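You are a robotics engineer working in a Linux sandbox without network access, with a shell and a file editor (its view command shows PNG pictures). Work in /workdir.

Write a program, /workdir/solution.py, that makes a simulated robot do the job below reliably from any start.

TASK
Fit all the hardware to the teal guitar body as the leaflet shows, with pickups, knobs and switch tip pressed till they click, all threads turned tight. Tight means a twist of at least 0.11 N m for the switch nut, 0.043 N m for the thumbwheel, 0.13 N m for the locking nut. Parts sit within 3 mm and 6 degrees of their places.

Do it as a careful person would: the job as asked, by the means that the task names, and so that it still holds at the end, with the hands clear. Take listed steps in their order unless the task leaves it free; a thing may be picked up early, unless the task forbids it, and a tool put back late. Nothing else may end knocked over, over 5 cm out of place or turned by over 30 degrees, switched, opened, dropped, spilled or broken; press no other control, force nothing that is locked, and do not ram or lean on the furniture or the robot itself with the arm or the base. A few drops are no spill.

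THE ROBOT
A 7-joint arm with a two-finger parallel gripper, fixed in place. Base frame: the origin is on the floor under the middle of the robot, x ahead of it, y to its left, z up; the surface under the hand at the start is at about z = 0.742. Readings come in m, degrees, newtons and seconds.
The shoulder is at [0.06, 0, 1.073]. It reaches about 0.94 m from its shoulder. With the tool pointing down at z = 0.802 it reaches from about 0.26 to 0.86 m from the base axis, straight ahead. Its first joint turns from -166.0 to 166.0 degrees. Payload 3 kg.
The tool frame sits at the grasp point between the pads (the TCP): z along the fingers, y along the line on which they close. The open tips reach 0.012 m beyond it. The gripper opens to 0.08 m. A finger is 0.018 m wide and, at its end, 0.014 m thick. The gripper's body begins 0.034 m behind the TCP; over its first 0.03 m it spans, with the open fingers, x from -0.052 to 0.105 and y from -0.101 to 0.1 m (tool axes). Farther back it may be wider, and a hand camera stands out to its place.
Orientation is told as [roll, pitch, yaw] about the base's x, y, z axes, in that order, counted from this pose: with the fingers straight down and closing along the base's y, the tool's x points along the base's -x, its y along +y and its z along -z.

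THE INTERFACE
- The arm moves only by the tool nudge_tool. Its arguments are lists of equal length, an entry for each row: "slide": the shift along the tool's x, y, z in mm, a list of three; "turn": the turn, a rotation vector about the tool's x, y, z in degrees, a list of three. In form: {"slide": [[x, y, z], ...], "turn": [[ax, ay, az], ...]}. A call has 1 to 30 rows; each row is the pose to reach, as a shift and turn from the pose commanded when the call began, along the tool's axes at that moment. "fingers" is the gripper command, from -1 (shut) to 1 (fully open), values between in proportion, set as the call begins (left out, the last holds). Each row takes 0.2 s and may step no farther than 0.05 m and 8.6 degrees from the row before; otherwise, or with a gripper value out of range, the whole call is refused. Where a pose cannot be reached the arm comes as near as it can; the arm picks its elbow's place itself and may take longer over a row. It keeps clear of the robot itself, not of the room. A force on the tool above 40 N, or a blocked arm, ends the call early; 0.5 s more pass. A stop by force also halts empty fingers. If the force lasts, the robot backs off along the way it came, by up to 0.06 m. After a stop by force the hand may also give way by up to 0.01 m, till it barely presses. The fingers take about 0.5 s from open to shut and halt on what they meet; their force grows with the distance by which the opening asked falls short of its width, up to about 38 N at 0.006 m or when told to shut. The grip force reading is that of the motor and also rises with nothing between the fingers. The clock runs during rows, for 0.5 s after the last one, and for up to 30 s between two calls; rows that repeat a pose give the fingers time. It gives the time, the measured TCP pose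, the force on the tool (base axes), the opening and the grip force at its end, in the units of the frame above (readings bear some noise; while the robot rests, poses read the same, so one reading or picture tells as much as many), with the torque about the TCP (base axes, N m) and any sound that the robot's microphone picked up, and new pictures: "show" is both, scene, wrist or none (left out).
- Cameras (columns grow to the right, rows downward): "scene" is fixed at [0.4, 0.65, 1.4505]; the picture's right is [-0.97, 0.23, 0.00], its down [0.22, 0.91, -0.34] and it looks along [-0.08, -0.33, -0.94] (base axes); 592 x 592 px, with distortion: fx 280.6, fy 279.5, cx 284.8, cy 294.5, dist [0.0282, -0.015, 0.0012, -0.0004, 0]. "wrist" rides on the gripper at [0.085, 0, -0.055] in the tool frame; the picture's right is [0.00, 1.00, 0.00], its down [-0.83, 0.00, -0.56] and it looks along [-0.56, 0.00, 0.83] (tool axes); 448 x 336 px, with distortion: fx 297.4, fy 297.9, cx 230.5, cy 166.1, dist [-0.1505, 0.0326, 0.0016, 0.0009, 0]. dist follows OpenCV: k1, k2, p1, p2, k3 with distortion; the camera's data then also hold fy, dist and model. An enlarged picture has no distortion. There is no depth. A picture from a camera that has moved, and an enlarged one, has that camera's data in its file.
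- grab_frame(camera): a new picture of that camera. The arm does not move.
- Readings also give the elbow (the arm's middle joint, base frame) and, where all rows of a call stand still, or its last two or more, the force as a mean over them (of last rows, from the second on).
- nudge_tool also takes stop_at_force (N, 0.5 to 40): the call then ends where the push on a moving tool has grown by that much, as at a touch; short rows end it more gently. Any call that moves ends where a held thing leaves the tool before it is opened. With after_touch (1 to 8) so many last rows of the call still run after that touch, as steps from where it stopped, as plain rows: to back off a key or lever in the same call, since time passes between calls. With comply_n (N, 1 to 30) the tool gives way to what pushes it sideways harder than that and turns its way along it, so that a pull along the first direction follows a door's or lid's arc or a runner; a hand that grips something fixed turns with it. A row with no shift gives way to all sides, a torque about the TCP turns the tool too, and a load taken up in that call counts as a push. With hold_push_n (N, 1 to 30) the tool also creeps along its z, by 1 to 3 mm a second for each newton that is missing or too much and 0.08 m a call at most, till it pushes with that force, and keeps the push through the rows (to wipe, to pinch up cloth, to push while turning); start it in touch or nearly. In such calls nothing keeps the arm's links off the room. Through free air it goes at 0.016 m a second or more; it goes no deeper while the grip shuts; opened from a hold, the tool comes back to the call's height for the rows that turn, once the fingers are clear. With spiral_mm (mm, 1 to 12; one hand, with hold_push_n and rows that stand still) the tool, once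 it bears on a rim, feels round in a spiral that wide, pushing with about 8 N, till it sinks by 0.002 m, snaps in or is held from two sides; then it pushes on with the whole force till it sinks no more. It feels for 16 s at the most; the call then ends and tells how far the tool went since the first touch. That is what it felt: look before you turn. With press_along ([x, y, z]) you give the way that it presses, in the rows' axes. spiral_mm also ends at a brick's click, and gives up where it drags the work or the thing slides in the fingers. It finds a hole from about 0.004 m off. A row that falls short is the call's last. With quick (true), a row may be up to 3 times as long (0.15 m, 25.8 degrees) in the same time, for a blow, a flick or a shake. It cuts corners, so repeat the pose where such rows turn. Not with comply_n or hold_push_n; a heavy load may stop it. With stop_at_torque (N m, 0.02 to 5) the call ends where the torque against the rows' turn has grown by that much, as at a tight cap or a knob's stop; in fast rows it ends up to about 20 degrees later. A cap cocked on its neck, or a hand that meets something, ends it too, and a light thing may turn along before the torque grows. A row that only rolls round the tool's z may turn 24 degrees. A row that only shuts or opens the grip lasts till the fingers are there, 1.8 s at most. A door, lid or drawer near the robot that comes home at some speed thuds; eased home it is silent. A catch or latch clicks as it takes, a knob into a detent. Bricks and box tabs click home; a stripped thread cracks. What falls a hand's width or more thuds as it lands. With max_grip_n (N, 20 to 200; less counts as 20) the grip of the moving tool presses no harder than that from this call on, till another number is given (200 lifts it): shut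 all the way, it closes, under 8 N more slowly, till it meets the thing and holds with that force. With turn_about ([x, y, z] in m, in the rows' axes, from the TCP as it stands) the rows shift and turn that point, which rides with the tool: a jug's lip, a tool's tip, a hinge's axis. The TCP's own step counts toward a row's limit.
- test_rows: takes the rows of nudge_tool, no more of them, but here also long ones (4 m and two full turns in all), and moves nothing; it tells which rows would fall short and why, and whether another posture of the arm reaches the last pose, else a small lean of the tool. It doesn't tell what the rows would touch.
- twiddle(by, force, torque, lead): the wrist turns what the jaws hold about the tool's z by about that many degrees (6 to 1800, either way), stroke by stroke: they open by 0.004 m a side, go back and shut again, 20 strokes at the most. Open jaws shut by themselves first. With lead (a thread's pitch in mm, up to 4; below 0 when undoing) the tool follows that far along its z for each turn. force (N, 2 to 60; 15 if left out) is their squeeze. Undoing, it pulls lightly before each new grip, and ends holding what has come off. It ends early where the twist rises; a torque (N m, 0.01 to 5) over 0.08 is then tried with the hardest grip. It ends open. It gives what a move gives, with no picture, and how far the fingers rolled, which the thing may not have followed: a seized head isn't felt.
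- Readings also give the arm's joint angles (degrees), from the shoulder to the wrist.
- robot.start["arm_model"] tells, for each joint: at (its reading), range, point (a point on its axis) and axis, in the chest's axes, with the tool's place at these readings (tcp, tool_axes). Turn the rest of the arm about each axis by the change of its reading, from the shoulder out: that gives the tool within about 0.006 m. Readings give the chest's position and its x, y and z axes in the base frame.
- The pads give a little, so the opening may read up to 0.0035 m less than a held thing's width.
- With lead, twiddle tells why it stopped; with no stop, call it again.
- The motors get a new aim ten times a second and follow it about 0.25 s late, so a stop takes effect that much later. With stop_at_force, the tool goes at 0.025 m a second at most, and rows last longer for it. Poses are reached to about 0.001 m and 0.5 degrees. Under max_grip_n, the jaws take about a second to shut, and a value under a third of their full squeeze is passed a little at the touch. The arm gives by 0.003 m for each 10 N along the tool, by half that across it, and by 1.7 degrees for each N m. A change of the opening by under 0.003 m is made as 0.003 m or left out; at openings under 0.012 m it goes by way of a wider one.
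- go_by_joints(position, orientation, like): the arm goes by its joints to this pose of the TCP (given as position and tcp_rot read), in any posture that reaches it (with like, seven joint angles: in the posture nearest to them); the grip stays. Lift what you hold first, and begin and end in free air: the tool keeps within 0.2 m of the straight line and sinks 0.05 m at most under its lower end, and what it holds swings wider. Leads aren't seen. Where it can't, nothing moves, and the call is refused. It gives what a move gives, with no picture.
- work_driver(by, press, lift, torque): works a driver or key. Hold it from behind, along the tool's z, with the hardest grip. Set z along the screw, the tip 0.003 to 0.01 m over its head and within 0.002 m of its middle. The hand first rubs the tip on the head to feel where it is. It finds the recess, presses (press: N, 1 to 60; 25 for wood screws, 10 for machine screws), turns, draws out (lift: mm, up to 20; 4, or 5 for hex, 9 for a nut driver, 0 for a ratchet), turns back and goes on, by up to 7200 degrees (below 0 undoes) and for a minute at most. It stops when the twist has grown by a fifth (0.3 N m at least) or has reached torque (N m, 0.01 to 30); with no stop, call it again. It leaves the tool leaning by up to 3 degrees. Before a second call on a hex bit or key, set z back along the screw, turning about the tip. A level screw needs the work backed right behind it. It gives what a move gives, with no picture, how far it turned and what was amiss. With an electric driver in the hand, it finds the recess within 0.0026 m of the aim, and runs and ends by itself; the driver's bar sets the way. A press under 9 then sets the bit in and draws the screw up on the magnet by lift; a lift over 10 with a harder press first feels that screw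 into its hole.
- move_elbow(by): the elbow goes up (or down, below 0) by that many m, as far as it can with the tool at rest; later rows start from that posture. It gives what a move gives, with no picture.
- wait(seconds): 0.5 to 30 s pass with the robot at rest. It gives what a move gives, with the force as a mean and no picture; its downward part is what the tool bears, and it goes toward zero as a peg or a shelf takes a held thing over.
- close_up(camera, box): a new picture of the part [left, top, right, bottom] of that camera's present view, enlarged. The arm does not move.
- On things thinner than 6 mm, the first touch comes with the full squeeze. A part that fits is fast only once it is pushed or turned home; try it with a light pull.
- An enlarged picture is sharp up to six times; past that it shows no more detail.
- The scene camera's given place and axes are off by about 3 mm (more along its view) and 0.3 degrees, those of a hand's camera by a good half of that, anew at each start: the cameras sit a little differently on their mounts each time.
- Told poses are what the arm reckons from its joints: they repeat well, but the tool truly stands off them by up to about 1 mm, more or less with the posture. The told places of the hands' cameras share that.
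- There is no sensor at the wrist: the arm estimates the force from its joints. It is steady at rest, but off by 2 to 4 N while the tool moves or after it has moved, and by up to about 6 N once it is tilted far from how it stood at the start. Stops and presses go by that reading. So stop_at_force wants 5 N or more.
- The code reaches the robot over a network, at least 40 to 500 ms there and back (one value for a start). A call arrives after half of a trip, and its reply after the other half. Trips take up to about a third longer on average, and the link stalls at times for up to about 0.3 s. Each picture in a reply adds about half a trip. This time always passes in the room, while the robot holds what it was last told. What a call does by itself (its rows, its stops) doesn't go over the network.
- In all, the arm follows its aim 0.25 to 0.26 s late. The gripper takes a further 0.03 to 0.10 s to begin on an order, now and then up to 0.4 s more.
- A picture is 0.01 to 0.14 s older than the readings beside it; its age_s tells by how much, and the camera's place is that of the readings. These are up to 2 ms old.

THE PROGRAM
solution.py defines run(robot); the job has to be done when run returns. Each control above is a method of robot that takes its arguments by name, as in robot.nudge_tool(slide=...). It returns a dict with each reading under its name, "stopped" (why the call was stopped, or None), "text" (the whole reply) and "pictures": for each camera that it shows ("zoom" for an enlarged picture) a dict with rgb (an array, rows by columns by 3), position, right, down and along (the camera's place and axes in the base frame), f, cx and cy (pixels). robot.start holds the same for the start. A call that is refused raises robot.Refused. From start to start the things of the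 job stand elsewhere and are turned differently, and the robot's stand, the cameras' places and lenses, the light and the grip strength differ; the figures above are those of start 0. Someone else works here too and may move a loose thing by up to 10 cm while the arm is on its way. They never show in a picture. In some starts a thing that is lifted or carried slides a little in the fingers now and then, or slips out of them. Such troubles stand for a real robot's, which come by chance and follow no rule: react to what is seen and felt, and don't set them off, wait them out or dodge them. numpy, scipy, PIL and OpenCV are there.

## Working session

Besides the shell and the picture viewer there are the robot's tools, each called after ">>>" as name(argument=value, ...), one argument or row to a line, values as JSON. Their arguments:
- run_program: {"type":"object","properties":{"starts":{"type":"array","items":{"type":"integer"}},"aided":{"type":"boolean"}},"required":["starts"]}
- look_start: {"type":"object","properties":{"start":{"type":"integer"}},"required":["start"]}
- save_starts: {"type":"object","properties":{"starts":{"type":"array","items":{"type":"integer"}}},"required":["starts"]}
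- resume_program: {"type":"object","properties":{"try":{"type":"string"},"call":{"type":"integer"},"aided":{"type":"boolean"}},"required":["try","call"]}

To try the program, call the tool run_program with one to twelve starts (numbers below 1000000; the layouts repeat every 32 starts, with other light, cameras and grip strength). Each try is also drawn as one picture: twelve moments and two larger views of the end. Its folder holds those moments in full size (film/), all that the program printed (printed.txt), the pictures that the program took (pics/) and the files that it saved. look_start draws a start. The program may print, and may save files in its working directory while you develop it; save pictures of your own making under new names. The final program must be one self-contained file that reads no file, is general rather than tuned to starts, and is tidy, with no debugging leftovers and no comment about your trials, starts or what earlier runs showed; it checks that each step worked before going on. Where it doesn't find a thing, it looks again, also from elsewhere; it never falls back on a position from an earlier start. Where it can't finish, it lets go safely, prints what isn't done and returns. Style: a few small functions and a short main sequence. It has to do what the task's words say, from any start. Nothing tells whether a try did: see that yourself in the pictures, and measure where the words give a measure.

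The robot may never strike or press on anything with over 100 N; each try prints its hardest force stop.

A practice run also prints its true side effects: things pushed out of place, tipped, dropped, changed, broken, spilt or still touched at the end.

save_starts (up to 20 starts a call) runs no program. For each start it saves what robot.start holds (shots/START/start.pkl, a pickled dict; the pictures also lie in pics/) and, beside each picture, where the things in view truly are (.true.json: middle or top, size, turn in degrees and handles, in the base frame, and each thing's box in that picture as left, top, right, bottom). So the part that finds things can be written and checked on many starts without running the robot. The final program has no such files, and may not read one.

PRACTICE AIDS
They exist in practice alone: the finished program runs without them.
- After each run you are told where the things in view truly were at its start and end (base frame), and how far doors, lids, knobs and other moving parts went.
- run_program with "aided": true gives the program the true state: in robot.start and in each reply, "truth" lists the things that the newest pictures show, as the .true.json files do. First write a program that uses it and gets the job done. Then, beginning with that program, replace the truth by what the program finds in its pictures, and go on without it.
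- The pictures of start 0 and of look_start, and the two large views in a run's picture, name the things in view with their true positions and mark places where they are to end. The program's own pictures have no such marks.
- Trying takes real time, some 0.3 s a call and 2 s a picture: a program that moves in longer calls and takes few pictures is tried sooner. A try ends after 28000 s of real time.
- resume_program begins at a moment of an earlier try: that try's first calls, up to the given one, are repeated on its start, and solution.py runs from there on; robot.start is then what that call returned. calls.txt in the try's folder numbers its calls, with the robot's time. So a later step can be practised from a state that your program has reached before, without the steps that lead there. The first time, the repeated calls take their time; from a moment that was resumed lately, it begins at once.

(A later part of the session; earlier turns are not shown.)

>>> run_program(
  starts=[29,126,107,122,120,118,97,108,110,119,123,103],
)

```text
start 29: the program ran to its end; ended at 2348 s after 1295 calls; force stops 1, the hardest at 57 N; side effects: none; picture: runs/023_start29/film.png
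truly, at the start (base frame, m): small pickup ring middle [0.168, 0.521, 0.757], turned 45.0 degrees; large pickup ring middle [0.216, 0.569, 0.757], turned 45.0 degrees; switch washer middle [0.099, 0.518, 0.756], turned -45.0 degrees; bridge middle [0.753, 0.303, 0.751], turned -23.0 degrees; tailpiece middle [0.693, 0.226, 0.762], turned 45.0 degrees; spacer middle [0.52, 0.047, 0.745], turned -59.0 degrees; spacer middle [0.632, 0.051, 0.745], turned -107.0 degrees; neck pickup middle [0.183, 0.688, 0.753], turned -53.0 degrees; bridge pickup middle [0.396, 0.755, 0.753], turned -176.0 degrees; switch nut middle [0.136, 0.481, 0.758], turned -45.0 degrees; switch tip middle [0.137, 0.399, 0.745], turned 117.0 degrees; thumbwheel middle [0.625, 0.226, 0.758], turned -45.0 degrees; locking nut middle [0.71, 0.131, 0.75], turned -63.0 degrees; thumbwheel middle [0.59, 0.191, 0.758], turned -45.0 degrees; locking nut middle [0.513, 0.093, 0.755], turned 21.0 degrees; volume knob middle [0.565, 0.141, 0.755], turned -45.0 degrees
truly, at the end (base frame, m): small pickup ring middle [0.374, 0.425, 0.786], turned -46.0 degrees; large pickup ring middle [0.438, 0.359, 0.786], turned -45.0 degrees; switch washer middle [0.273, 0.4, 0.785], turned -155.0 degrees; bridge middle [0.473, 0.323, 0.798], turned -46.0 degrees; tailpiece middle [0.507, 0.288, 0.801], turned 134.0 degrees; spacer middle [0.537, 0.316, 0.789], turned -68.0 degrees; spacer middle [0.478, 0.259, 0.789], turned 165.0 degrees; neck pickup middle [0.411, 0.251, 0.797], turned 180.0 degrees; bridge pickup middle [0.437, 0.359, 0.781], turned 135.0 degrees; switch nut middle [0.273, 0.4, 0.789], turned -50.0 degrees; switch tip middle [0.419, 0.269, 0.815], turned 65.0 degrees; thumbwheel middle [0.499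, 0.349, 0.789], turned -132.0 degrees; locking nut middle [0.478, 0.259, 0.809], turned 6.0 degrees; thumbwheel middle [0.446, 0.297, 0.789], turned 42.0 degrees; locking nut middle [0.536, 0.317, 0.809], turned 12.0 degrees; volume knob middle [0.497, 0.424, 0.794], turned -25.0 degrees
All the hardware is fitted.
real 3451 cpu 144 robot 2348 calls 1295

start 126: the program ran to its end; ended at 2067 s after 913 calls; force stops 0; side effects: none; picture: runs/023_start126/film.png
truly, at the start (base frame, m): small pickup ring middle [0.026, 0.592, 0.757], turned 45.0 degrees; large pickup ring middle [0.074, 0.64, 0.757], turned 45.0 degrees; bridge middle [0.666, 0.284, 0.746], turned 152.0 degrees; tailpiece middle [0.581, 0.199, 0.753], turned 10.0 degrees; spacer middle [0.69, 0.458, 0.745], turned -20.0 degrees; spacer middle [0.556, 0.211, 0.753], turned -98.0 degrees; neck pickup middle [0.094, 0.802, 0.757], turned -129.0 degrees; bridge pickup middle [0.227, 0.806, 0.753], turned 35.0 degrees; thumbwheel middle [0.484, 0.297, 0.758], turned -45.0 degrees; locking nut middle [0.511, 0.252, 0.755], turned -102.0 degrees; thumbwheel middle [0.448, 0.262, 0.758], turned -45.0 degrees; locking nut middle [0.47, 0.194, 0.755], turned -24.0 degrees; volume knob middle [0.506, 0.165, 0.755], turned 96.0 degrees; tone knob middle [0.432, 0.165, 0.755], turned -177.0 degrees; volume knob middle [0.431, 0.095, 0.755], turned -99.0 degrees; tone knob middle [0.48, 0.119, 0.753], turned -67.0 degrees
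truly, at the end (base frame, m): small pickup ring middle [0.236, 0.495, 0.786], turned -45.0 degrees; large pickup ring middle [0.3, 0.431, 0.786], turned -45.0 degrees; switch washer middle [0.136, 0.471, 0.785], turned -44.0 degrees; bridge middle [0.335, 0.395, 0.798], turned -45.0 degrees; tailpiece middle [0.37, 0.36, 0.801], turned -46.0 degrees; spacer middle [0.399, 0.389, 0.789], turned -20.0 degrees; spacer middle [0.341, 0.332, 0.789], turned -65.0 degrees; neck pickup middle [0.236, 0.495, 0.781], turned -45.0 degrees; bridge pickup middle [0.299, 0.431, 0.781], turned 135.0 degrees; switch nut middle [0.136, 0.471, 0.789], turned -56.0 degrees; switch tip middle [0.136, 0.471, 0.808], turned -53.0 degrees; thumbwheel middle [0.362, 0.421, 0.789], turned -126.0 degrees; locking nut middle [0.399, 0.389, 0.809], turned -119.0 degrees; thumbwheel middle [0.309, 0.369, 0.789], turned 24.0 degrees; locking nut middle [0.341, 0.331, 0.809], turned 0.0 degrees; volume knob middle [0.446, 0.444, 0.794], turned 177.0 degrees
All the hardware is fitted.
real 2844 cpu 90 robot 2067 calls 913

start 107: the program ran to its end; ended at 1867 s after 907 calls; force stops 3, the hardest at 40 N; side effects: none; picture: runs/023_start107/film.png
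truly, at the start (base frame, m): small pickup ring middle [0.016, 0.588, 0.757], turned 45.0 degrees; large pickup ring middle [0.064, 0.636, 0.757], turned 45.0 degrees; switch washer middle [-0.052, 0.584, 0.756], turned -45.0 degrees; bridge middle [0.645, 0.269, 0.752], turned 44.0 degrees; tailpiece middle [0.666, 0.379, 0.747], turned -11.0 degrees; spacer middle [0.585, 0.33, 0.753], turned -49.0 degrees; spacer middle [0.703, 0.348, 0.745], turned 51.0 degrees; neck pickup middle [0.132, 0.768, 0.761], turned -147.0 degrees; bridge pickup middle [0.081, 0.715, 0.761], turned 24.0 degrees; switch nut middle [-0.015, 0.547, 0.758], turned -45.0 degrees; switch tip middle [0.181, 0.699, 0.753], turned -87.0 degrees; thumbwheel middle [0.484, 0.297, 0.758], turned -45.0 degrees; locking nut middle [0.501, 0.256, 0.755], turned -33.0 degrees; thumbwheel middle [0.448, 0.262, 0.758], turned -45.0 degrees; locking nut middle [0.452, 0.085, 0.751], turned 10.0 degrees; volume knob middle [0.598, 0.253, 0.755], turned 54.0 degrees
truly, at the end (base frame, m): small pickup ring middle [0.236, 0.493, 0.786], turned -46.0 degrees; large pickup ring middle [0.299, 0.43, 0.786], turned -46.0 degrees; switch washer middle [0.136, 0.471, 0.785], turned 150.0 degrees; bridge middle [0.335, 0.394, 0.798], turned -45.0 degrees; tailpiece middle [0.369, 0.358, 0.801], turned 134.0 degrees; spacer middle [0.399, 0.387, 0.789], turned 34.0 degrees; spacer middle [0.34, 0.33, 0.789], turned 131.0 degrees; neck pickup middle [0.236, 0.494, 0.781], turned 135.0 degrees; bridge pickup middle [0.299, 0.429, 0.781], turned -45.0 degrees; switch nut middle [0.136, 0.47, 0.789], turned -52.0 degrees; switch tip middle [0.136, 0.47, 0.809], turned -52.0 degrees; thumbwheel middle [0.361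, 0.419, 0.789], turned 23.0 degrees; locking nut middle [0.399, 0.387, 0.809], turned -37.0 degrees; thumbwheel middle [0.309, 0.367, 0.789], turned -103.0 degrees; locking nut middle [0.34, 0.329, 0.809], turned -54.0 degrees; volume knob middle [0.446, 0.442, 0.794], turned 58.0 degrees
All the hardware is fitted.
real 2649 cpu 90 robot 1867 calls 907

start 122: the program ran to its end; ended at 1972 s after 852 calls; force stops 0; side effects: none; picture: runs/023_start122/film.png
truly, at the start (base frame, m): small pickup ring middle [0.132, 0.627, 0.757], turned 45.0 degrees; large pickup ring middle [0.18, 0.675, 0.757], turned 45.0 degrees; bridge middle [0.762, 0.433, 0.746], turned -30.0 degrees; tailpiece middle [0.631, 0.262, 0.758], turned 118.0 degrees; spacer middle [0.512, 0.126, 0.745], turned -117.0 degrees; neck pickup middle [0.189, 0.837, 0.753], turned 149.0 degrees; bridge pickup middle [0.23, 0.725, 0.761], turned 45.0 degrees; thumbwheel middle [0.59, 0.332, 0.758], turned -45.0 degrees; locking nut middle [0.753, 0.349, 0.747], turned -153.0 degrees; thumbwheel middle [0.554, 0.297, 0.758], turned -45.0 degrees; locking nut middle [0.6, 0.146, 0.749], turned 48.0 degrees; volume knob middle [0.531, 0.227, 0.755], turned -164.0 degrees; tone knob middle [0.471, 0.177, 0.753], turned 126.0 degrees; volume knob middle [0.532, 0.165, 0.755], turned -45.0 degrees; tone knob middle [0.572, 0.204, 0.755], turned -45.0 degrees; parts board middle [0.599, 0.274, 0.749], turned -45.0 degrees
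truly, at the end (base frame, m): small pickup ring middle [0.342, 0.53, 0.786], turned -45.0 degrees; large pickup ring middle [0.406, 0.466, 0.786], turned -45.0 degrees; switch washer middle [0.241, 0.506, 0.785], turned -60.0 degrees; bridge middle [0.441, 0.431, 0.798], turned 135.0 degrees; tailpiece middle [0.477, 0.396, 0.801], turned 135.0 degrees; spacer middle [0.505, 0.425, 0.789], turned -123.0 degrees; spacer middle [0.448, 0.367, 0.789], turned 157.0 degrees; neck pickup middle [0.342, 0.53, 0.781], turned 135.0 degrees; bridge pickup middle [0.406, 0.466, 0.781], turned -45.0 degrees; switch nut middle [0.242, 0.506, 0.789], turned -56.0 degrees; switch tip middle [0.242, 0.506, 0.808], turned -76.0 degrees; thumbwheel middle [0.468, 0.456, 0.789], turned -104.0 degrees; locking nut middle [0.505, 0.425, 0.809], turned 120.0 degrees; thumbwheel middle [0.416, 0.404, 0.789], turned -112.0 degrees; locking nut middle [0.447, 0.367, 0.809], turned -159.0 degrees; volume knob middle [0.552, 0.48, 0.794], turned -116.0 degrees
All the hardware is fitted.
real 2775 cpu 85 robot 1972 calls 852

start 120: the program ran to its end; ended at 1712 s after 923 calls; force stops 3, the hardest at 40 N; side effects: none; picture: runs/023_start120/film.png
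truly, at the start (base frame, m): small pickup ring middle [0.045, 0.562, 0.757], turned 52.0 degrees; large pickup ring middle [0.087, 0.616, 0.757], turned 52.0 degrees; bridge middle [0.695, 0.249, 0.752], turned 102.0 degrees; tailpiece middle [0.587, 0.262, 0.762], turned 45.0 degrees; spacer middle [0.672, 0.341, 0.745], turned -161.0 degrees; spacer middle [0.428, 0.139, 0.753], turned -123.0 degrees; neck pickup middle [0.215, 0.807, 0.753], turned 102.0 degrees; bridge pickup middle [0.13, 0.671, 0.761], turned 52.0 degrees; thumbwheel middle [0.519, 0.262, 0.758], turned -45.0 degrees; locking nut middle [0.528, 0.206, 0.755], turned 110.0 degrees; thumbwheel middle [0.484, 0.226, 0.758], turned -45.0 degrees; locking nut middle [0.601, 0.15, 0.749], turned 58.0 degrees; volume knob middle [0.501, 0.163, 0.755], turned 16.0 degrees; tone knob middle [0.408, 0.087, 0.747], turned 103.0 degrees; volume knob middle [0.451, 0.057, 0.753], turned -22.0 degrees; tone knob middle [0.516, 0.095, 0.755], turned 141.0 degrees
truly, at the end (base frame, m): small pickup ring middle [0.271, 0.458, 0.786], turned -45.0 degrees; large pickup ring middle [0.334, 0.395, 0.786], turned -45.0 degrees; switch washer middle [0.17, 0.434, 0.785], turned 149.0 degrees; bridge middle [0.37, 0.359, 0.799], turned 135.0 degrees; tailpiece middle [0.405, 0.324, 0.801], turned 135.0 degrees; spacer middle [0.434, 0.352, 0.789], turned 164.0 degrees; spacer middle [0.376, 0.294, 0.789], turned 35.0 degrees; neck pickup middle [0.271, 0.458, 0.782], turned 135.0 degrees; bridge pickup middle [0.334, 0.394, 0.781], turned -45.0 degrees; switch nut middle [0.17, 0.434, 0.789], turned -53.0 degrees; switch tip middle [0.17, 0.434, 0.809], turned -60.0 degrees; thumbwheel middle [0.396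, 0.384, 0.789], turned 26.0 degrees; locking nut middle [0.434, 0.353, 0.809], turned 82.0 degrees; thumbwheel middle [0.344, 0.332, 0.789], turned 25.0 degrees; locking nut middle [0.376, 0.295, 0.809], turned -161.0 degrees; volume knob middle [0.394, 0.459, 0.794], turned 12.0 degrees
All the hardware is fitted.
real 2559 cpu 114 robot 1712 calls 923

start 118: the program ran to its end; ended at 1563 s after 824 calls; force stops 0; side effects: none; picture: runs/023_start118/film.png
truly, at the start (base frame, m): small pickup ring middle [0.052, 0.625, 0.757], turned 45.0 degrees; large pickup ring middle [0.1, 0.673, 0.757], turned 45.0 degrees; bridge middle [0.68, 0.433, 0.746], turned 37.0 degrees; tailpiece middle [0.652, 0.329, 0.755], turned -36.0 degrees; spacer middle [0.435, 0.141, 0.745], turned -74.0 degrees; neck pickup middle [0.297, 0.848, 0.753], turned -19.0 degrees; bridge pickup middle [0.168, 0.829, 0.761], turned 120.0 degrees; switch tip middle [0.219, 0.747, 0.753], turned 68.0 degrees; locking nut middle [0.376, 0.169, 0.747], turned 110.0 degrees; locking nut middle [0.544, 0.195, 0.755], turned -119.0 degrees; volume knob middle [0.459, 0.247, 0.755], turned -45.0 degrees; tone knob middle [0.419, 0.207, 0.755], turned -45.0 degrees; volume knob middle [0.484, 0.121, 0.753], turned -141.0 degrees; tone knob middle [0.501, 0.204, 0.755], turned -45.0 degrees; parts board middle [0.109, 0.682, 0.749], turned -45.0 degrees; guitar body middle [0.324, 0.479, 0.777], turned -45.0 degrees
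truly, at the end (base frame, m): small pickup ring middle [0.271, 0.53, 0.786], turned -44.0 degrees; large pickup ring middle [0.334, 0.467, 0.786], turned -45.0 degrees; switch washer middle [0.17, 0.506, 0.785], turned -96.0 degrees; bridge middle [0.37, 0.43, 0.798], turned 135.0 degrees; tailpiece middle [0.405, 0.395, 0.801], turned -46.0 degrees; spacer middle [0.434, 0.425, 0.789], turned 80.0 degrees; spacer middle [0.375, 0.367, 0.789], turned -62.0 degrees; neck pickup middle [0.271, 0.53, 0.781], turned -45.0 degrees; bridge pickup middle [0.334, 0.466, 0.781], turned -45.0 degrees; switch nut middle [0.17, 0.507, 0.789], turned -54.0 degrees; switch tip middle [0.17, 0.507, 0.809], turned -177.0 degrees; thumbwheel middle [0.396, 0.456, 0.789], turned -127.0 degrees; locking nut middle [0.434, 0.424, 0.809], turned 96.0 degrees; thumbwheel middle [0.344, 0.404, 0.789], turned 21.0 degrees; locking nut middle [0.376, 0.367, 0.809], turned 148.0 degrees; volume knob middle [0.481, 0.479, 0.794], turned 1.0 degrees
All the hardware is fitted.
real 2455 cpu 80 robot 1563 calls 824

start 97: the program ran to its end; ended at 1768 s after 836 calls; force stops 1, the hardest at 40 N; side effects: none; picture: runs/023_start97/film.png
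truly, at the start (base frame, m): small pickup ring middle [0.133, 0.583, 0.757], turned 44.0 degrees; large pickup ring middle [0.182, 0.63, 0.757], turned 44.0 degrees; switch washer middle [0.064, 0.581, 0.756], turned -46.0 degrees; bridge middle [0.552, 0.026, 0.746], turned -157.0 degrees; tailpiece middle [0.622, 0.226, 0.762], turned 45.0 degrees; spacer middle [0.72, 0.31, 0.745], turned 83.0 degrees; spacer middle [0.677, 0.169, 0.745], turned -117.0 degrees; neck pickup middle [0.338, 0.739, 0.758], turned -13.0 degrees; bridge pickup middle [0.232, 0.679, 0.761], turned 44.0 degrees; thumbwheel middle [0.554, 0.226, 0.758], turned -45.0 degrees; locking nut middle [0.753, 0.341, 0.747], turned 138.0 degrees; thumbwheel middle [0.519, 0.191, 0.758], turned -45.0 degrees; locking nut middle [0.621, 0.133, 0.755], turned -128.0 degrees; volume knob middle [0.52, 0.125, 0.755], turned 114.0 degrees; tone knob middle [0.428, 0.052, 0.747], turned 135.0 degrees; volume knob middle [0.59, 0.1, 0.755], turned 17.0 degrees
truly, at the end (base frame, m): small pickup ring middle [0.304, 0.424, 0.786], turned -45.0 degrees; large pickup ring middle [0.367, 0.361, 0.786], turned -45.0 degrees; switch washer middle [0.204, 0.401, 0.785], turned -134.0 degrees; bridge middle [0.403, 0.324, 0.798], turned -45.0 degrees; tailpiece middle [0.437, 0.29, 0.801], turned 135.0 degrees; spacer middle [0.466, 0.319, 0.789], turned 4.0 degrees; spacer middle [0.408, 0.261, 0.789], turned 157.0 degrees; neck pickup middle [0.304, 0.424, 0.781], turned 135.0 degrees; bridge pickup middle [0.367, 0.361, 0.781], turned -45.0 degrees; switch nut middle [0.203, 0.401, 0.789], turned -54.0 degrees; switch tip middle [0.203, 0.401, 0.809], turned -87.0 degrees; thumbwheel middle [0.377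, 0.298, 0.789], turned -122.0 degrees; locking nut middle [0.408, 0.261, 0.809], turned -2.0 degrees; thumbwheel middle [0.429, 0.35, 0.789], turned -114.0 degrees; locking nut middle [0.467, 0.318, 0.809], turned -139.0 degrees; volume knob middle [0.513, 0.373, 0.794], turned 48.0 degrees
All the hardware is fitted.
real 2474 cpu 85 robot 1768 calls 836

start 108: the program ran to its end; ended at 2612 s after 1206 calls; force stops 0; side effects: none; picture: runs/023_start108/film.png
truly, at the start (base frame, m): small pickup ring middle [0.051, 0.622, 0.757], turned 47.0 degrees; large pickup ring middle [0.097, 0.671, 0.757], turned 47.0 degrees; bridge middle [0.609, 0.359, 0.754], turned -82.0 degrees; tailpiece middle [0.702, 0.435, 0.747], turned 93.0 degrees; spacer middle [0.677, 0.457, 0.745], turned -12.0 degrees; spacer middle [0.545, 0.163, 0.745], turned -114.0 degrees; neck pickup middle [0.189, 0.769, 0.761], turned 47.0 degrees; bridge pickup middle [0.284, 0.83, 0.753], turned 120.0 degrees; thumbwheel middle [0.519, 0.332, 0.758], turned -45.0 degrees; locking nut middle [0.587, 0.264, 0.755], turned -45.0 degrees; thumbwheel middle [0.484, 0.297, 0.758], turned -45.0 degrees; locking nut middle [0.494, 0.245, 0.755], turned 44.0 degrees; volume knob middle [0.452, 0.095, 0.747], turned 145.0 degrees; tone knob middle [0.388, 0.163, 0.747], turned -24.0 degrees; volume knob middle [0.486, 0.153, 0.755], turned -100.0 degrees; tone knob middle [0.429, 0.203, 0.755], turned -139.0 degrees
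truly, at the end (base frame, m): small pickup ring middle [0.271, 0.526, 0.786], turned -45.0 degrees; large pickup ring middle [0.335, 0.463, 0.786], turned -46.0 degrees; switch washer middle [0.171, 0.505, 0.785], turned -104.0 degrees; bridge middle [0.371, 0.427, 0.798], turned -45.0 degrees; tailpiece middle [0.702, 0.435, 0.747], turned 93.0 degrees; spacer middle [0.434, 0.42, 0.789], turned 42.0 degrees; spacer middle [0.376, 0.363, 0.789], turned -20.0 degrees; neck pickup middle [0.272, 0.526, 0.781], turned -46.0 degrees; bridge pickup middle [0.335, 0.463, 0.781], turned -45.0 degrees; switch nut middle [0.171, 0.504, 0.789], turned -52.0 degrees; switch tip middle [0.171, 0.504, 0.809], turned -24.0 degrees; thumbwheel middle [0.397, 0.452, 0.789], turned -122.0 degrees; locking nut middle [0.434, 0.42, 0.809], turned -134.0 degrees; thumbwheel middle [0.344, 0.401, 0.789], turned -110.0 degrees; locking nut middle [0.376, 0.363, 0.809], turned 4.0 degrees; volume knob middle [0.481, 0.475, 0.794], turned 158.0 degrees
All the hardware is fitted.
real 3259 cpu 307 robot 2612 calls 1206

start 110: the program ran to its end; ended at 1919 s after 877 calls; force stops 0; side effects: none; picture: runs/023_start110/film.png
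truly, at the start (base frame, m): small pickup ring middle [0.081, 0.611, 0.757], turned 49.0 degrees; large pickup ring middle [0.126, 0.662, 0.757], turned 49.0 degrees; bridge middle [0.704, 0.377, 0.746], turned 164.0 degrees; tailpiece middle [0.631, 0.259, 0.759], turned 50.0 degrees; spacer middle [0.615, 0.334, 0.753], turned 146.0 degrees; spacer middle [0.574, 0.206, 0.753], turned 24.0 degrees; neck pickup middle [0.127, 0.745, 0.761], turned -125.0 degrees; bridge pickup middle [0.287, 0.836, 0.753], turned -105.0 degrees; thumbwheel middle [0.554, 0.297, 0.758], turned -45.0 degrees; locking nut middle [0.732, 0.329, 0.747], turned -119.0 degrees; thumbwheel middle [0.519, 0.262, 0.758], turned -45.0 degrees; locking nut middle [0.614, 0.175, 0.75], turned 146.0 degrees; volume knob middle [0.474, 0.093, 0.752], turned 136.0 degrees; tone knob middle [0.413, 0.137, 0.747], turned 36.0 degrees; volume knob middle [0.564, 0.131, 0.753], turned 60.0 degrees; tone knob middle [0.507, 0.177, 0.755], turned -58.0 degrees
truly, at the end (base frame, m): small pickup ring middle [0.306, 0.493, 0.786], turned -46.0 degrees; large pickup ring middle [0.368, 0.429, 0.786], turned -45.0 degrees; switch washer middle [0.206, 0.471, 0.785], turned -98.0 degrees; bridge middle [0.405, 0.392, 0.798], turned -45.0 degrees; tailpiece middle [0.439, 0.357, 0.801], turned 134.0 degrees; spacer middle [0.41, 0.329, 0.789], turned 127.0 degrees; spacer middle [0.469, 0.386, 0.789], turned 20.0 degrees; neck pickup middle [0.307, 0.493, 0.781], turned 134.0 degrees; bridge pickup middle [0.369, 0.429, 0.781], turned 134.0 degrees; switch nut middle [0.206, 0.47, 0.789], turned -46.0 degrees; switch tip middle [0.206, 0.47, 0.808], turned -76.0 degrees; thumbwheel middle [0.431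, 0.418, 0.789], turned -121.0 degrees; locking nut middle [0.469, 0.386, 0.809], turned -83.0 degrees; thumbwheel middle [0.378, 0.366, 0.789], turned 22.0 degrees; locking nut middle [0.41, 0.328, 0.809], turned -138.0 degrees; volume knob middle [0.516, 0.44, 0.794], turned -108.0 degrees
All the hardware is fitted.
real 2794 cpu 82 robot 1919 calls 877

start 119: the program ran to its end; ended at 1693 s after 821 calls; force stops 0; side effects: none; picture: runs/023_start119/film.png
truly, at the start (base frame, m): small pickup ring middle [0.127, 0.579, 0.757], turned 44.0 degrees; large pickup ring middle [0.176, 0.626, 0.757], turned 44.0 degrees; switch washer middle [0.058, 0.578, 0.756], turned -46.0 degrees; bridge middle [0.744, 0.336, 0.75], turned 136.0 degrees; tailpiece middle [0.658, 0.262, 0.762], turned 45.0 degrees; spacer middle [0.481, 0.078, 0.745], turned 175.0 degrees; neck pickup middle [0.358, 0.776, 0.753], turned 131.0 degrees; bridge pickup middle [0.227, 0.675, 0.761], turned 44.0 degrees; switch nut middle [0.094, 0.54, 0.758], turned -46.0 degrees; switch tip middle [0.108, 0.449, 0.745], turned -22.0 degrees; thumbwheel middle [0.59, 0.262, 0.758], turned -45.0 degrees; locking nut middle [0.518, 0.12, 0.755], turned 46.0 degrees; thumbwheel middle [0.554, 0.226, 0.758], turned -45.0 degrees; locking nut middle [0.728, 0.24, 0.755], turned 43.0 degrees; volume knob middle [0.615, 0.101, 0.752], turned -154.0 degrees; tone knob middle [0.573, 0.069, 0.753], turned 16.0 degrees
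truly, at the end (base frame, m): small pickup ring middle [0.34, 0.459, 0.786], turned -45.0 degrees; large pickup ring middle [0.404, 0.396, 0.786], turned -46.0 degrees; switch washer middle [0.24, 0.436, 0.785], turned -33.0 degrees; bridge middle [0.439, 0.359, 0.798], turned -46.0 degrees; tailpiece middle [0.474, 0.325, 0.801], turned 134.0 degrees; spacer middle [0.445, 0.296, 0.789], turned 102.0 degrees; spacer middle [0.503, 0.354, 0.789], turned 179.0 degrees; neck pickup middle [0.341, 0.46, 0.781], turned -45.0 degrees; bridge pickup middle [0.404, 0.396, 0.781], turned -46.0 degrees; switch nut middle [0.24, 0.436, 0.789], turned -75.0 degrees; switch tip middle [0.24, 0.436, 0.808], turned -60.0 degrees; thumbwheel middle [0.466, 0.385, 0.789], turned -49.0 degrees; locking nut middle [0.445, 0.296, 0.809], turned 29.0 degrees; thumbwheel middle [0.414, 0.333, 0.789], turned -114.0 degrees; locking nut middle [0.504, 0.353, 0.809], turned 81.0 degrees; volume knob middle [0.464, 0.46, 0.794], turned 156.0 degrees
All the hardware is fitted.
real 2469 cpu 90 robot 1693 calls 821

start 123: the program ran to its end; ended at 1960 s after 878 calls; force stops 0; side effects: none; picture: runs/023_start123/film.png
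truly, at the start (base frame, m): small pickup ring middle [0.132, 0.556, 0.757], turned 45.0 degrees; large pickup ring middle [0.18, 0.605, 0.757], turned 45.0 degrees; switch washer middle [0.064, 0.553, 0.756], turned -45.0 degrees; bridge middle [0.728, 0.325, 0.752], turned 116.0 degrees; tailpiece middle [0.658, 0.262, 0.762], turned 45.0 degrees; spacer middle [0.578, 0.18, 0.753], turned 178.0 degrees; spacer middle [0.751, 0.415, 0.745], turned -27.0 degrees; neck pickup middle [0.349, 0.766, 0.753], turned 130.0 degrees; bridge pickup middle [0.167, 0.721, 0.758], turned -123.0 degrees; switch nut middle [0.1, 0.516, 0.758], turned -45.0 degrees; switch tip middle [0.041, 0.603, 0.745], turned 93.0 degrees; thumbwheel middle [0.59, 0.262, 0.758], turned -45.0 degrees; locking nut middle [0.677, 0.15, 0.749], turned 60.0 degrees; thumbwheel middle [0.554, 0.226, 0.758], turned -45.0 degrees; locking nut middle [0.477, 0.078, 0.747], turned -162.0 degrees; volume knob middle [0.53, 0.176, 0.755], turned -45.0 degrees
truly, at the end (base frame, m): small pickup ring middle [0.341, 0.459, 0.786], turned -46.0 degrees; large pickup ring middle [0.404, 0.395, 0.786], turned -45.0 degrees; switch washer middle [0.241, 0.436, 0.785], turned -168.0 degrees; bridge middle [0.44, 0.359, 0.798], turned -45.0 degrees; tailpiece middle [0.475, 0.325, 0.801], turned 135.0 degrees; spacer middle [0.504, 0.353, 0.789], turned 173.0 degrees; spacer middle [0.446, 0.296, 0.789], turned -155.0 degrees; neck pickup middle [0.341, 0.459, 0.781], turned -45.0 degrees; bridge pickup middle [0.404, 0.396, 0.781], turned 135.0 degrees; switch nut middle [0.241, 0.436, 0.789], turned -59.0 degrees; switch tip middle [0.241, 0.436, 0.809], turned 129.0 degrees; thumbwheel middle [0.467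, 0.385, 0.789], turned 24.0 degrees; locking nut middle [0.504, 0.353, 0.809], turned 161.0 degrees; thumbwheel middle [0.414, 0.333, 0.789], turned 23.0 degrees; locking nut middle [0.446, 0.296, 0.809], turned -176.0 degrees; volume knob middle [0.464, 0.46, 0.794], turned -1.0 degrees
All the hardware is fitted.
real 2641 cpu 119 robot 1960 calls 878

start 103: the program ran to its end; ended at 1988 s after 894 calls; force stops 0; side effects: none; picture: runs/023_start103/film.png
truly, at the start (base frame, m): small pickup ring middle [0.132, 0.592, 0.757], turned 46.0 degrees; large pickup ring middle [0.18, 0.641, 0.757], turned 46.0 degrees; switch washer middle [0.064, 0.588, 0.756], turned -44.0 degrees; bridge middle [0.755, 0.33, 0.754], turned 10.0 degrees; tailpiece middle [0.693, 0.297, 0.762], turned 45.0 degrees; spacer middle [0.484, 0.126, 0.745], turned -159.0 degrees; spacer middle [0.694, 0.182, 0.745], turned -65.0 degrees; neck pickup middle [0.347, 0.813, 0.753], turned -43.0 degrees; bridge pickup middle [0.265, 0.676, 0.761], turned -11.0 degrees; switch nut middle [0.101, 0.552, 0.758], turned -44.0 degrees; switch tip middle [0.367, 0.771, 0.745], turned -34.0 degrees; thumbwheel middle [0.625, 0.297, 0.758], turned -45.0 degrees; locking nut middle [0.654, 0.276, 0.755], turned 116.0 degrees; thumbwheel middle [0.59, 0.262, 0.758], turned -45.0 degrees; locking nut middle [0.653, 0.139, 0.749], turned -138.0 degrees; volume knob middle [0.64, 0.214, 0.755], turned -40.0 degrees
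truly, at the end (base frame, m): small pickup ring middle [0.378, 0.495, 0.786], turned -45.0 degrees; large pickup ring middle [0.442, 0.431, 0.786], turned -46.0 degrees; switch washer middle [0.277, 0.471, 0.785], turned -133.0 degrees; bridge middle [0.477, 0.395, 0.798], turned -45.0 degrees; tailpiece middle [0.512, 0.36, 0.801], turned 134.0 degrees; spacer middle [0.541, 0.389, 0.789], turned -115.0 degrees; spacer middle [0.483, 0.332, 0.789], turned -154.0 degrees; neck pickup middle [0.377, 0.494, 0.781], turned -45.0 degrees; bridge pickup middle [0.442, 0.431, 0.781], turned -45.0 degrees; switch nut middle [0.277, 0.47, 0.789], turned -38.0 degrees; switch tip middle [0.277, 0.47, 0.809], turned 134.0 degrees; thumbwheel middle [0.503, 0.421, 0.789], turned 44.0 degrees; locking nut middle [0.541, 0.389, 0.809], turned 81.0 degrees; thumbwheel middle [0.451, 0.369, 0.789], turned 40.0 degrees; locking nut middle [0.483, 0.331, 0.809], turned -123.0 degrees; volume knob middle [0.5, 0.496, 0.794], turned -38.0 degrees
All the hardware is fitted.
real 2679 cpu 112 robot 1988 calls 894
```

```bash
cd /workdir/runs; for s in 29 126 107 122 120 118 97 108 110 119 123 103; do echo "== $s: $(grep -c 'assemble TROUBLE' 023_start$s/log.txt) troubles; set_downs $(grep -c 'set_down' 023_start$s/log.txt); drags $(grep -c ' drag ->' 023_start$s/log.txt); surveys $(grep -c 'survey ->' 023_start$s/log.txt); inspectF $(grep -c 'inspect -> .* False' 023_start$s/log.txt); missed $(grep -c MISSED 023_start$s/log.txt)"; grep -E "TROUBLE|REFUSED|Traceback" 023_start$s/log.txt | cut -c1-200; done; cat /workdir/dev/lg.py; cat /workdir/dev/build.py
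```

```text
== 29: 3 troubles; set_downs 11; drags 0; surveys 14; inspectF 5; missed 1
  1089  539   assemble TROUBLE it would not go onto its place
  1515  783   assemble TROUBLE it would not go onto its place
  2112 1157   assemble TROUBLE it was not found
== 126: 0 troubles; set_downs 7; drags 1; surveys 4; inspectF 0; missed 0
== 107: 0 troubles; set_downs 9; drags 0; surveys 5; inspectF 1; missed 0
== 122: 0 troubles; set_downs 8; drags 0; surveys 4; inspectF 0; missed 0
== 120: 0 troubles; set_downs 7; drags 0; surveys 6; inspectF 2; missed 1
== 118: 0 troubles; set_downs 7; drags 0; surveys 4; inspectF 0; missed 0
== 97: 0 troubles; set_downs 6; drags 0; surveys 4; inspectF 0; missed 0
== 108: 1 troubles; set_downs 8; drags 0; surveys 17; inspectF 9; missed 1
  1172  567   assemble TROUBLE it was not found
== 110: 0 troubles; set_downs 7; drags 0; surveys 4; inspectF 0; missed 0
== 119: 0 troubles; set_downs 5; drags 1; surveys 4; inspectF 0; missed 0
== 123: 0 troubles; set_downs 5; drags 1; surveys 6; inspectF 1; missed 1
== 103: 0 troubles; set_downs 7; drags 1; surveys 6; inspectF 1; missed 1
# lg.py RUN START [regex to begin at] [lines] : compact view of a log
import sys,re
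L=open(f'/workdir/runs/{sys.argv[1]}_start{sys.argv[2]}/log.txt').read().splitlines()
pat=sys.argv[3] if len(sys.argv)>3 else '===='; n=int(sys.argv[4]) if len(sys.argv)>4 else 40
k=[i for i,l in enumerate(L) if re.search(pat,l)][0]; out=[]
for l in L[k:]:
    if re.search(r'survey ->|assemble ->|twiddle|finish -> True|screw from',l): continue
    l=re.sub(r'^ *\d+ +(\d+) +',r'\1 ',l); l=re.sub(r'stop nudge_tool stopped in row \d+: the force on the tool changed by as much as was aske F \[[^]]*\]','touch',l)
    l=re.sub(r'\[(0\.\d+,? ?)+\]','',l) if 'inspect' in l or 'measure_load' in l else l
    l=re.sub(r'-0\.(?=[ \]])','0',l); l=re.sub(r'\.(?=[ \]])','',l); l=re.sub(r' +',' ',l).replace('[ ','[').replace(' ]',']').replace(' ->','').replace('measure_','').replace('plan_grasp','plan').replace(' part at','')
    l=re.sub(r' yaw -?\d+','',l) if not re.search('ring|pickup|bridge|tail|plan',l) else l
    out.append(l[:190])
print('\n'.join(out[:n]))
# build.py [plan]  plan: python dict start -> step indices (default: all); 'final' writes the bare program
import sys,glob
src=''.join(open(f).read() for f in sorted(glob.glob('/workdir/src/?_*.py')))
if sys.argv[1:2]!=['final']:
    plan={k:list(v) for k,v in (eval(sys.argv[1]) if len(sys.argv)>1 else {}).items()}
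    src+=open('/workdir/dev/harness.py').read()+f'''
def SETUP(robot):
    plan={plan}; m=re.search(r'start(\\d+)',os.getcwd()); H['start']=int(m[1]) if m else -1
    keep=plan.get(H['start'],plan.get('*',list(range(19))))
    log('steps',keep); ALL=list(STEPS); done=[ALL[k] for k in keep]; inner=assemble
    def some(b,s):
        if not any(s is d for d in done): return
        try: inner(b,s)
        except Trouble:
            if holding(b): set_down(b)
    globals()['assemble']=some
'''
    if len(sys.argv)>2: src+=open(sys.argv[2]).read()
open('/workdir/solution.py','w').write(src); compile(src,'s','exec'); print(len(src.splitlines()),'lines')
```

```bash
cd /workdir/dev; python3 lg.py 023 29 '==== neck pickup' 110
```

```text
586 assemble ==== neck pickup (-74.7, 0, 0)
590 seat (-74.7, 0, 0) off [-0.8 -1.7 -0.3].0 [0.87]
594 inspect neck pickup True score 0.58 [-397.6 48.8 -31.1] tilt 0 yaw 172 [no truth]
594 plan cost 29 lean 0 yaw 106 open 44 [0 0 17] axis [0 0 0] depths [0 0 7.1] reach -66
599 pick True shut 29.4 w 29.4 [-397.3 49.1 3.9] tilt 0
599 set_down 
601 load [-0.8 -0.1 16.1] axis [0.3 0.1 0] was [-0.2 0 16] w 29.4 [no truth]
603 stop touch at [72.6 -99.5 29]
610 inspect neck pickup True score 0.52 [71.6 -99.4 12.7] tilt 0 yaw 90 [no truth]
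610 plan cost 1 lean 0 yaw 0 open 37 [0 0 17] axis [0 0 0] depths [0 0 0] reach -18
615 pick True shut 29.4 w 29.4 [71.4 -99.6 47.8] tilt 1
617 load [-0.2 -0.1 17.3] axis [0.5 0.6 0] was [-0.1 0 17.5] w 29.4 [no truth]
620 stop touch at [-75.7 -2.4 28.5]
621 stop touch at [-75.7 -2.8 24.4]
622 spiral stopped in row 1: it sank and bears again, or is held from two sides; the commanded pose is now the measured one 0.0, 1.0]] | stopped in row 1: it sank and bears again, or is held
624 stop touch at [-74.7 -5 20]
625 spiral stopped in row 1: it sank and bears again, or is held from two sides; the commanded pose is now the measured one 0]] | stopped in row 1: it sank and bears again, or is held from t
627 stop touch at [-74.6 -5 19.9]
629 load [-1.4 -0.1 15.9] axis [0.5 -10.3 0] was [-0.2 -0.1 17.3] w 29.4 [no truth]
629 lower False w 29.4 [-73.6 -3 24.1] tilt 14 place [-75.5 -1.7 -0.3]
629 set_down 
631 load [-1.5 -0.2 15.7] axis [0.6 -9.7 0] was [-1.4 -0.1 15.9] w 29.4 [no truth]
634 stop touch at [70.7 -98.2 28.7]
640 inspect neck pickup True score 0.52 [71.3 -98.9 12.8] tilt 0 yaw -135 [no truth]
640 plan cost 1 lean 0 yaw 135 open 37 [0 0 17] axis [0 0 0] depths [0 0 0] reach -18
645 pick True shut 29.4 w 29.4 [71.1 -99.9 47.4] tilt 0
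647 load [0.5 0 17] axis [0 0.4 0] was [0.2 0 17.1] w 29.4 [no truth]
650 stop touch at [-75 -1.2 28.5]
651 stop touch at [-75.2 -3.1 22.1]
652 spiral stopped in row 1: it sank and bears again, or is held from two sides; the commanded pose is now the measured one 0]] | stopped in row 1: it sank and bears again, or is held from t
654 stop touch at [-74.7 -4.2 20.3]
655 spiral stopped in row 1: it sank and bears again, or is held from two sides; the commanded pose is now the measured one 0]] | stopped in row 1: it sank and bears again, or is held from t
657 stop touch at [-74.7 -4.8 19.9]
659 load [-0.8 -0.1 16] axis [0.1 -12.2 0] was [0.5 0 17] w 29.4 [no truth]
659 lower False w 29.4 [-75.3 -3.3 23.7] tilt 14 place [-75.5 -1.7 -0.3]
659 set_down 
661 load [-0.9 -0.1 15.7] axis [0.1 -12.2 0] was [-0.8 -0.1 16] w 29.4 [no truth]
663 stop touch at [70.5 -98.6 28.4]
669 inspect neck pickup True score 0.53 [72.1 -100.2 12.7] tilt 0 yaw -135 [no truth]
669 plan cost 1 lean 0 yaw 135 open 37 [0 0 17] axis [0 0 0] depths [0 0 0] reach -18
675 pick True shut 29.4 w 29.4 [71.8 -99.9 47.5] tilt 0
678 load [0.4 0 17.1] axis [-0.2 0.4 0] was [-0.1 0 17.3] w 29.4 [no truth]
681 stop touch at [-75.5 -1.4 29.6]
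682 stop touch at [-75.7 -1.3 27.1]
683 spiral stopped in row 1: it sank and bears again, or is held from two sides; the commanded pose is now the measured one 0]] | stopped in row 1: it sank and bears again, or is held from t
685 stop touch at [-75.2 -2.8 20.7]
686 spiral stopped in row 1: it sank and bears again, or is held from two sides; the commanded pose is now the measured one 001, 1.0]] | stopped in row 1: it sank and bears again, or is held
688 stop touch at [-74.7 -2.6 20.4]
690 load [-1.1 -0.1 15.8] axis [0.2 -11.6 0] was [0.4 0 17.1] w 29.4 [no truth]
690 lower False w 29.4 [-74 -0.2 24.4] tilt 15 place [-75.5 -1.7 -0.3]
690 set_down 
692 load [-1.2 -0.1 15.6] axis [0.1 -11.9 0] was [-1.1 -0.1 15.8] w 29.4 [no truth]
694 stop touch at [70.9 -98.8 28.3]
700 inspect neck pickup True score 0.53 [72.3 -100 12.7] tilt 0 yaw -135 [no truth]
700 plan cost 1 lean 0 yaw 135 open 37 [0 0 17] axis [0 0 0] depths [0 0 0] reach -18
705 pick True shut 29.4 w 29.4 [72.1 -100.4 46.7] tilt 0
707 load [0.9 0 16.6] axis [-0.1 0.5 0] was [0.5 0 17] w 29.4 [no truth]
710 stop touch at [-75.2 -1.1 28.6]
711 stop touch at [-74.9 -1.7 25.6]
712 spiral stopped in row 1: it sank and bears again, or is held from two sides; the commanded pose is now the measured one 0]] | stopped in row 1: it sank and bears again, or is held from t
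714 stop touch at [-74.7 -4.5 19.7]
715 spiral stopped in row 1: it sank and bears again, or is held from two sides; the commanded pose is now the measured one 0]] | stopped in row 1: it sank and bears again, or is held from t
717 stop touch at [-74.5 -4.7 19.5]
719 load [-0.4 -0.1 15.6] axis [0.3 -11 0] was [0.9 0 16.6] w 29.4 [no truth]
719 lower False w 29.4 [-74.6 -3.7 23.9] tilt 14 place [-75.5 -1.7 -0.3]
719 set_down 
721 load [-0.5 -0.1 15.7] axis [0.4 -11.1 0] was [-0.4 -0.1 15.6] w 29.4 [no truth]
723 stop touch at [70.2 -97.6 28.2]
729 inspect neck pickup True score 0.52 [71.9 -99.5 12.7] tilt 0 yaw -135 [no truth]
729 plan cost 1 lean 0 yaw 135 open 37 [0 0 17] axis [0 0 0] depths [0 0 0] reach -18
734 pick True shut 29.4 w 29.4 [72.1 -100.3 47.1] tilt 0
736 load [0.3 -0.1 16.8] axis [0.5 0.3 0] was [0.1 0 17.1] w 29.4 [no truth]
739 stop touch at [-74.9 -1.7 28.7]
740 stop touch at [-75.2 -1.4 27.7]
741 spiral stopped in row 1: it sank and bears again, or is held from two sides; the commanded pose is now the measured one 0]] | stopped in row 1: it sank and bears again, or is held from t
743 stop touch at [-75.2 -4.4 20.1]
744 spiral stopped in row 1: it sank and bears again, or is held from two sides; the commanded pose is now the measured one 0]] | stopped in row 1: it sank and bears again, or is held from t
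746 stop touch at [-74.7 -5.2 19.7]
748 load [-1.2 -0.1 15.8] axis [0.2 -10.5 0] was [0.3 -0.1 16.8] w 29.4 [no truth]
748 lower False w 29.4 [-74.7 -3.9 23.4] tilt 14 place [-75.5 -1.7 -0.3]
748 set_down 
750 load [-1.2 -0.1 15.2] axis [0.2 -10.1 0] was [-1.2 -0.1 15.8] w 29.4 [no truth]
752 stop touch at [71.2 -98.4 28]
758 inspect neck pickup True score 0.52 [72 -99.3 12.7] tilt 0 yaw -135 [no truth]
758 plan cost 1 lean 0 yaw 135 open 37 [0 0 17] axis [0 0 0] depths [0 0 0] reach -18
763 pick True shut 29.4 w 29.4 [72.1 -99.8 48.4] tilt 0
765 load [0.8 -0.1 16.7] axis [0.2 0.2 0] was [0.2 0 17.1] w 29.4 [no truth]
768 stop touch at [-75.7 -1.4 28.5]
769 stop touch at [-75.6 -1.1 27.9]
770 spiral stopped in row 1: it sank and bears again, or is held from two sides; the commanded pose is now the measured one 0]] | stopped in row 1: it sank and bears again, or is held from t
772 stop touch at [-75.4 -4.7 20.4]
773 spiral stopped in row 1: it sank and bears again, or is held from two sides; the commanded pose is now the measured one 0]] | stopped in row 1: it sank and bears again, or is held from t
775 stop touch at [-74.7 -5.1 19.8]
777 load [-0.5 -0.1 15.6] axis [0.3 -10.5 0] was [0.8 -0.1 16.7] w 29.4 [no truth]
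777 lower False w 29.4 [-74.5 -4.1 23.1] tilt 14 place [-75.5 -1.7 -0.3]
777 set_down 
779 load [-0.7 -0.1 15.4] axis [0.4 -10 0] was [-0.5 -0.1 15.6] w 29.4 [no truth]
781 stop touch at [71.2 -98.4 28.1]
783 assemble TROUBLE it would not go onto its place
783 assemble ==== large ring (15.3, 0, 0)
788 inspect large ring True score 0.86 [-290.6 -11.8 -26.5] tilt 0 yaw 90 [no truth]
788 plan cost 20 lean 0 yaw 180 open 56 [0 0 10] axis [0 0 0] depths [0 0 4.4] reach -38
793 pick True shut 47.9 w 47.9 [-290.7 -11.6 8.1] tilt 0
795 load [-0.6 -0.1 9.4] axis [-0.1 0.1 0] was [-0.7 0 9.7] w 47.9 [no truth]
798 stop touch at [15 -3.7 19.6]
801 spiral stopped in row 1: it sank and bears again, or is held from two sides; the commanded pose is now the measured one 0]] | stopped in row 1: it sank and bears again, or is held from t
803 lower True w 47.9 [15.5 -4.2 4.3] tilt 4 place [14.6 -3.3 0]
809 inspect large ring True score 0.59 [15.5 -3.7 2.6] tilt 0 yaw 0 [no truth]
809 assemble ==== small ring (-74.7, 0, 0)
814 inspect small ring True score 0.85 [-290.6 -79.8 -26.6] tilt 0 yaw 90 [no truth]
```

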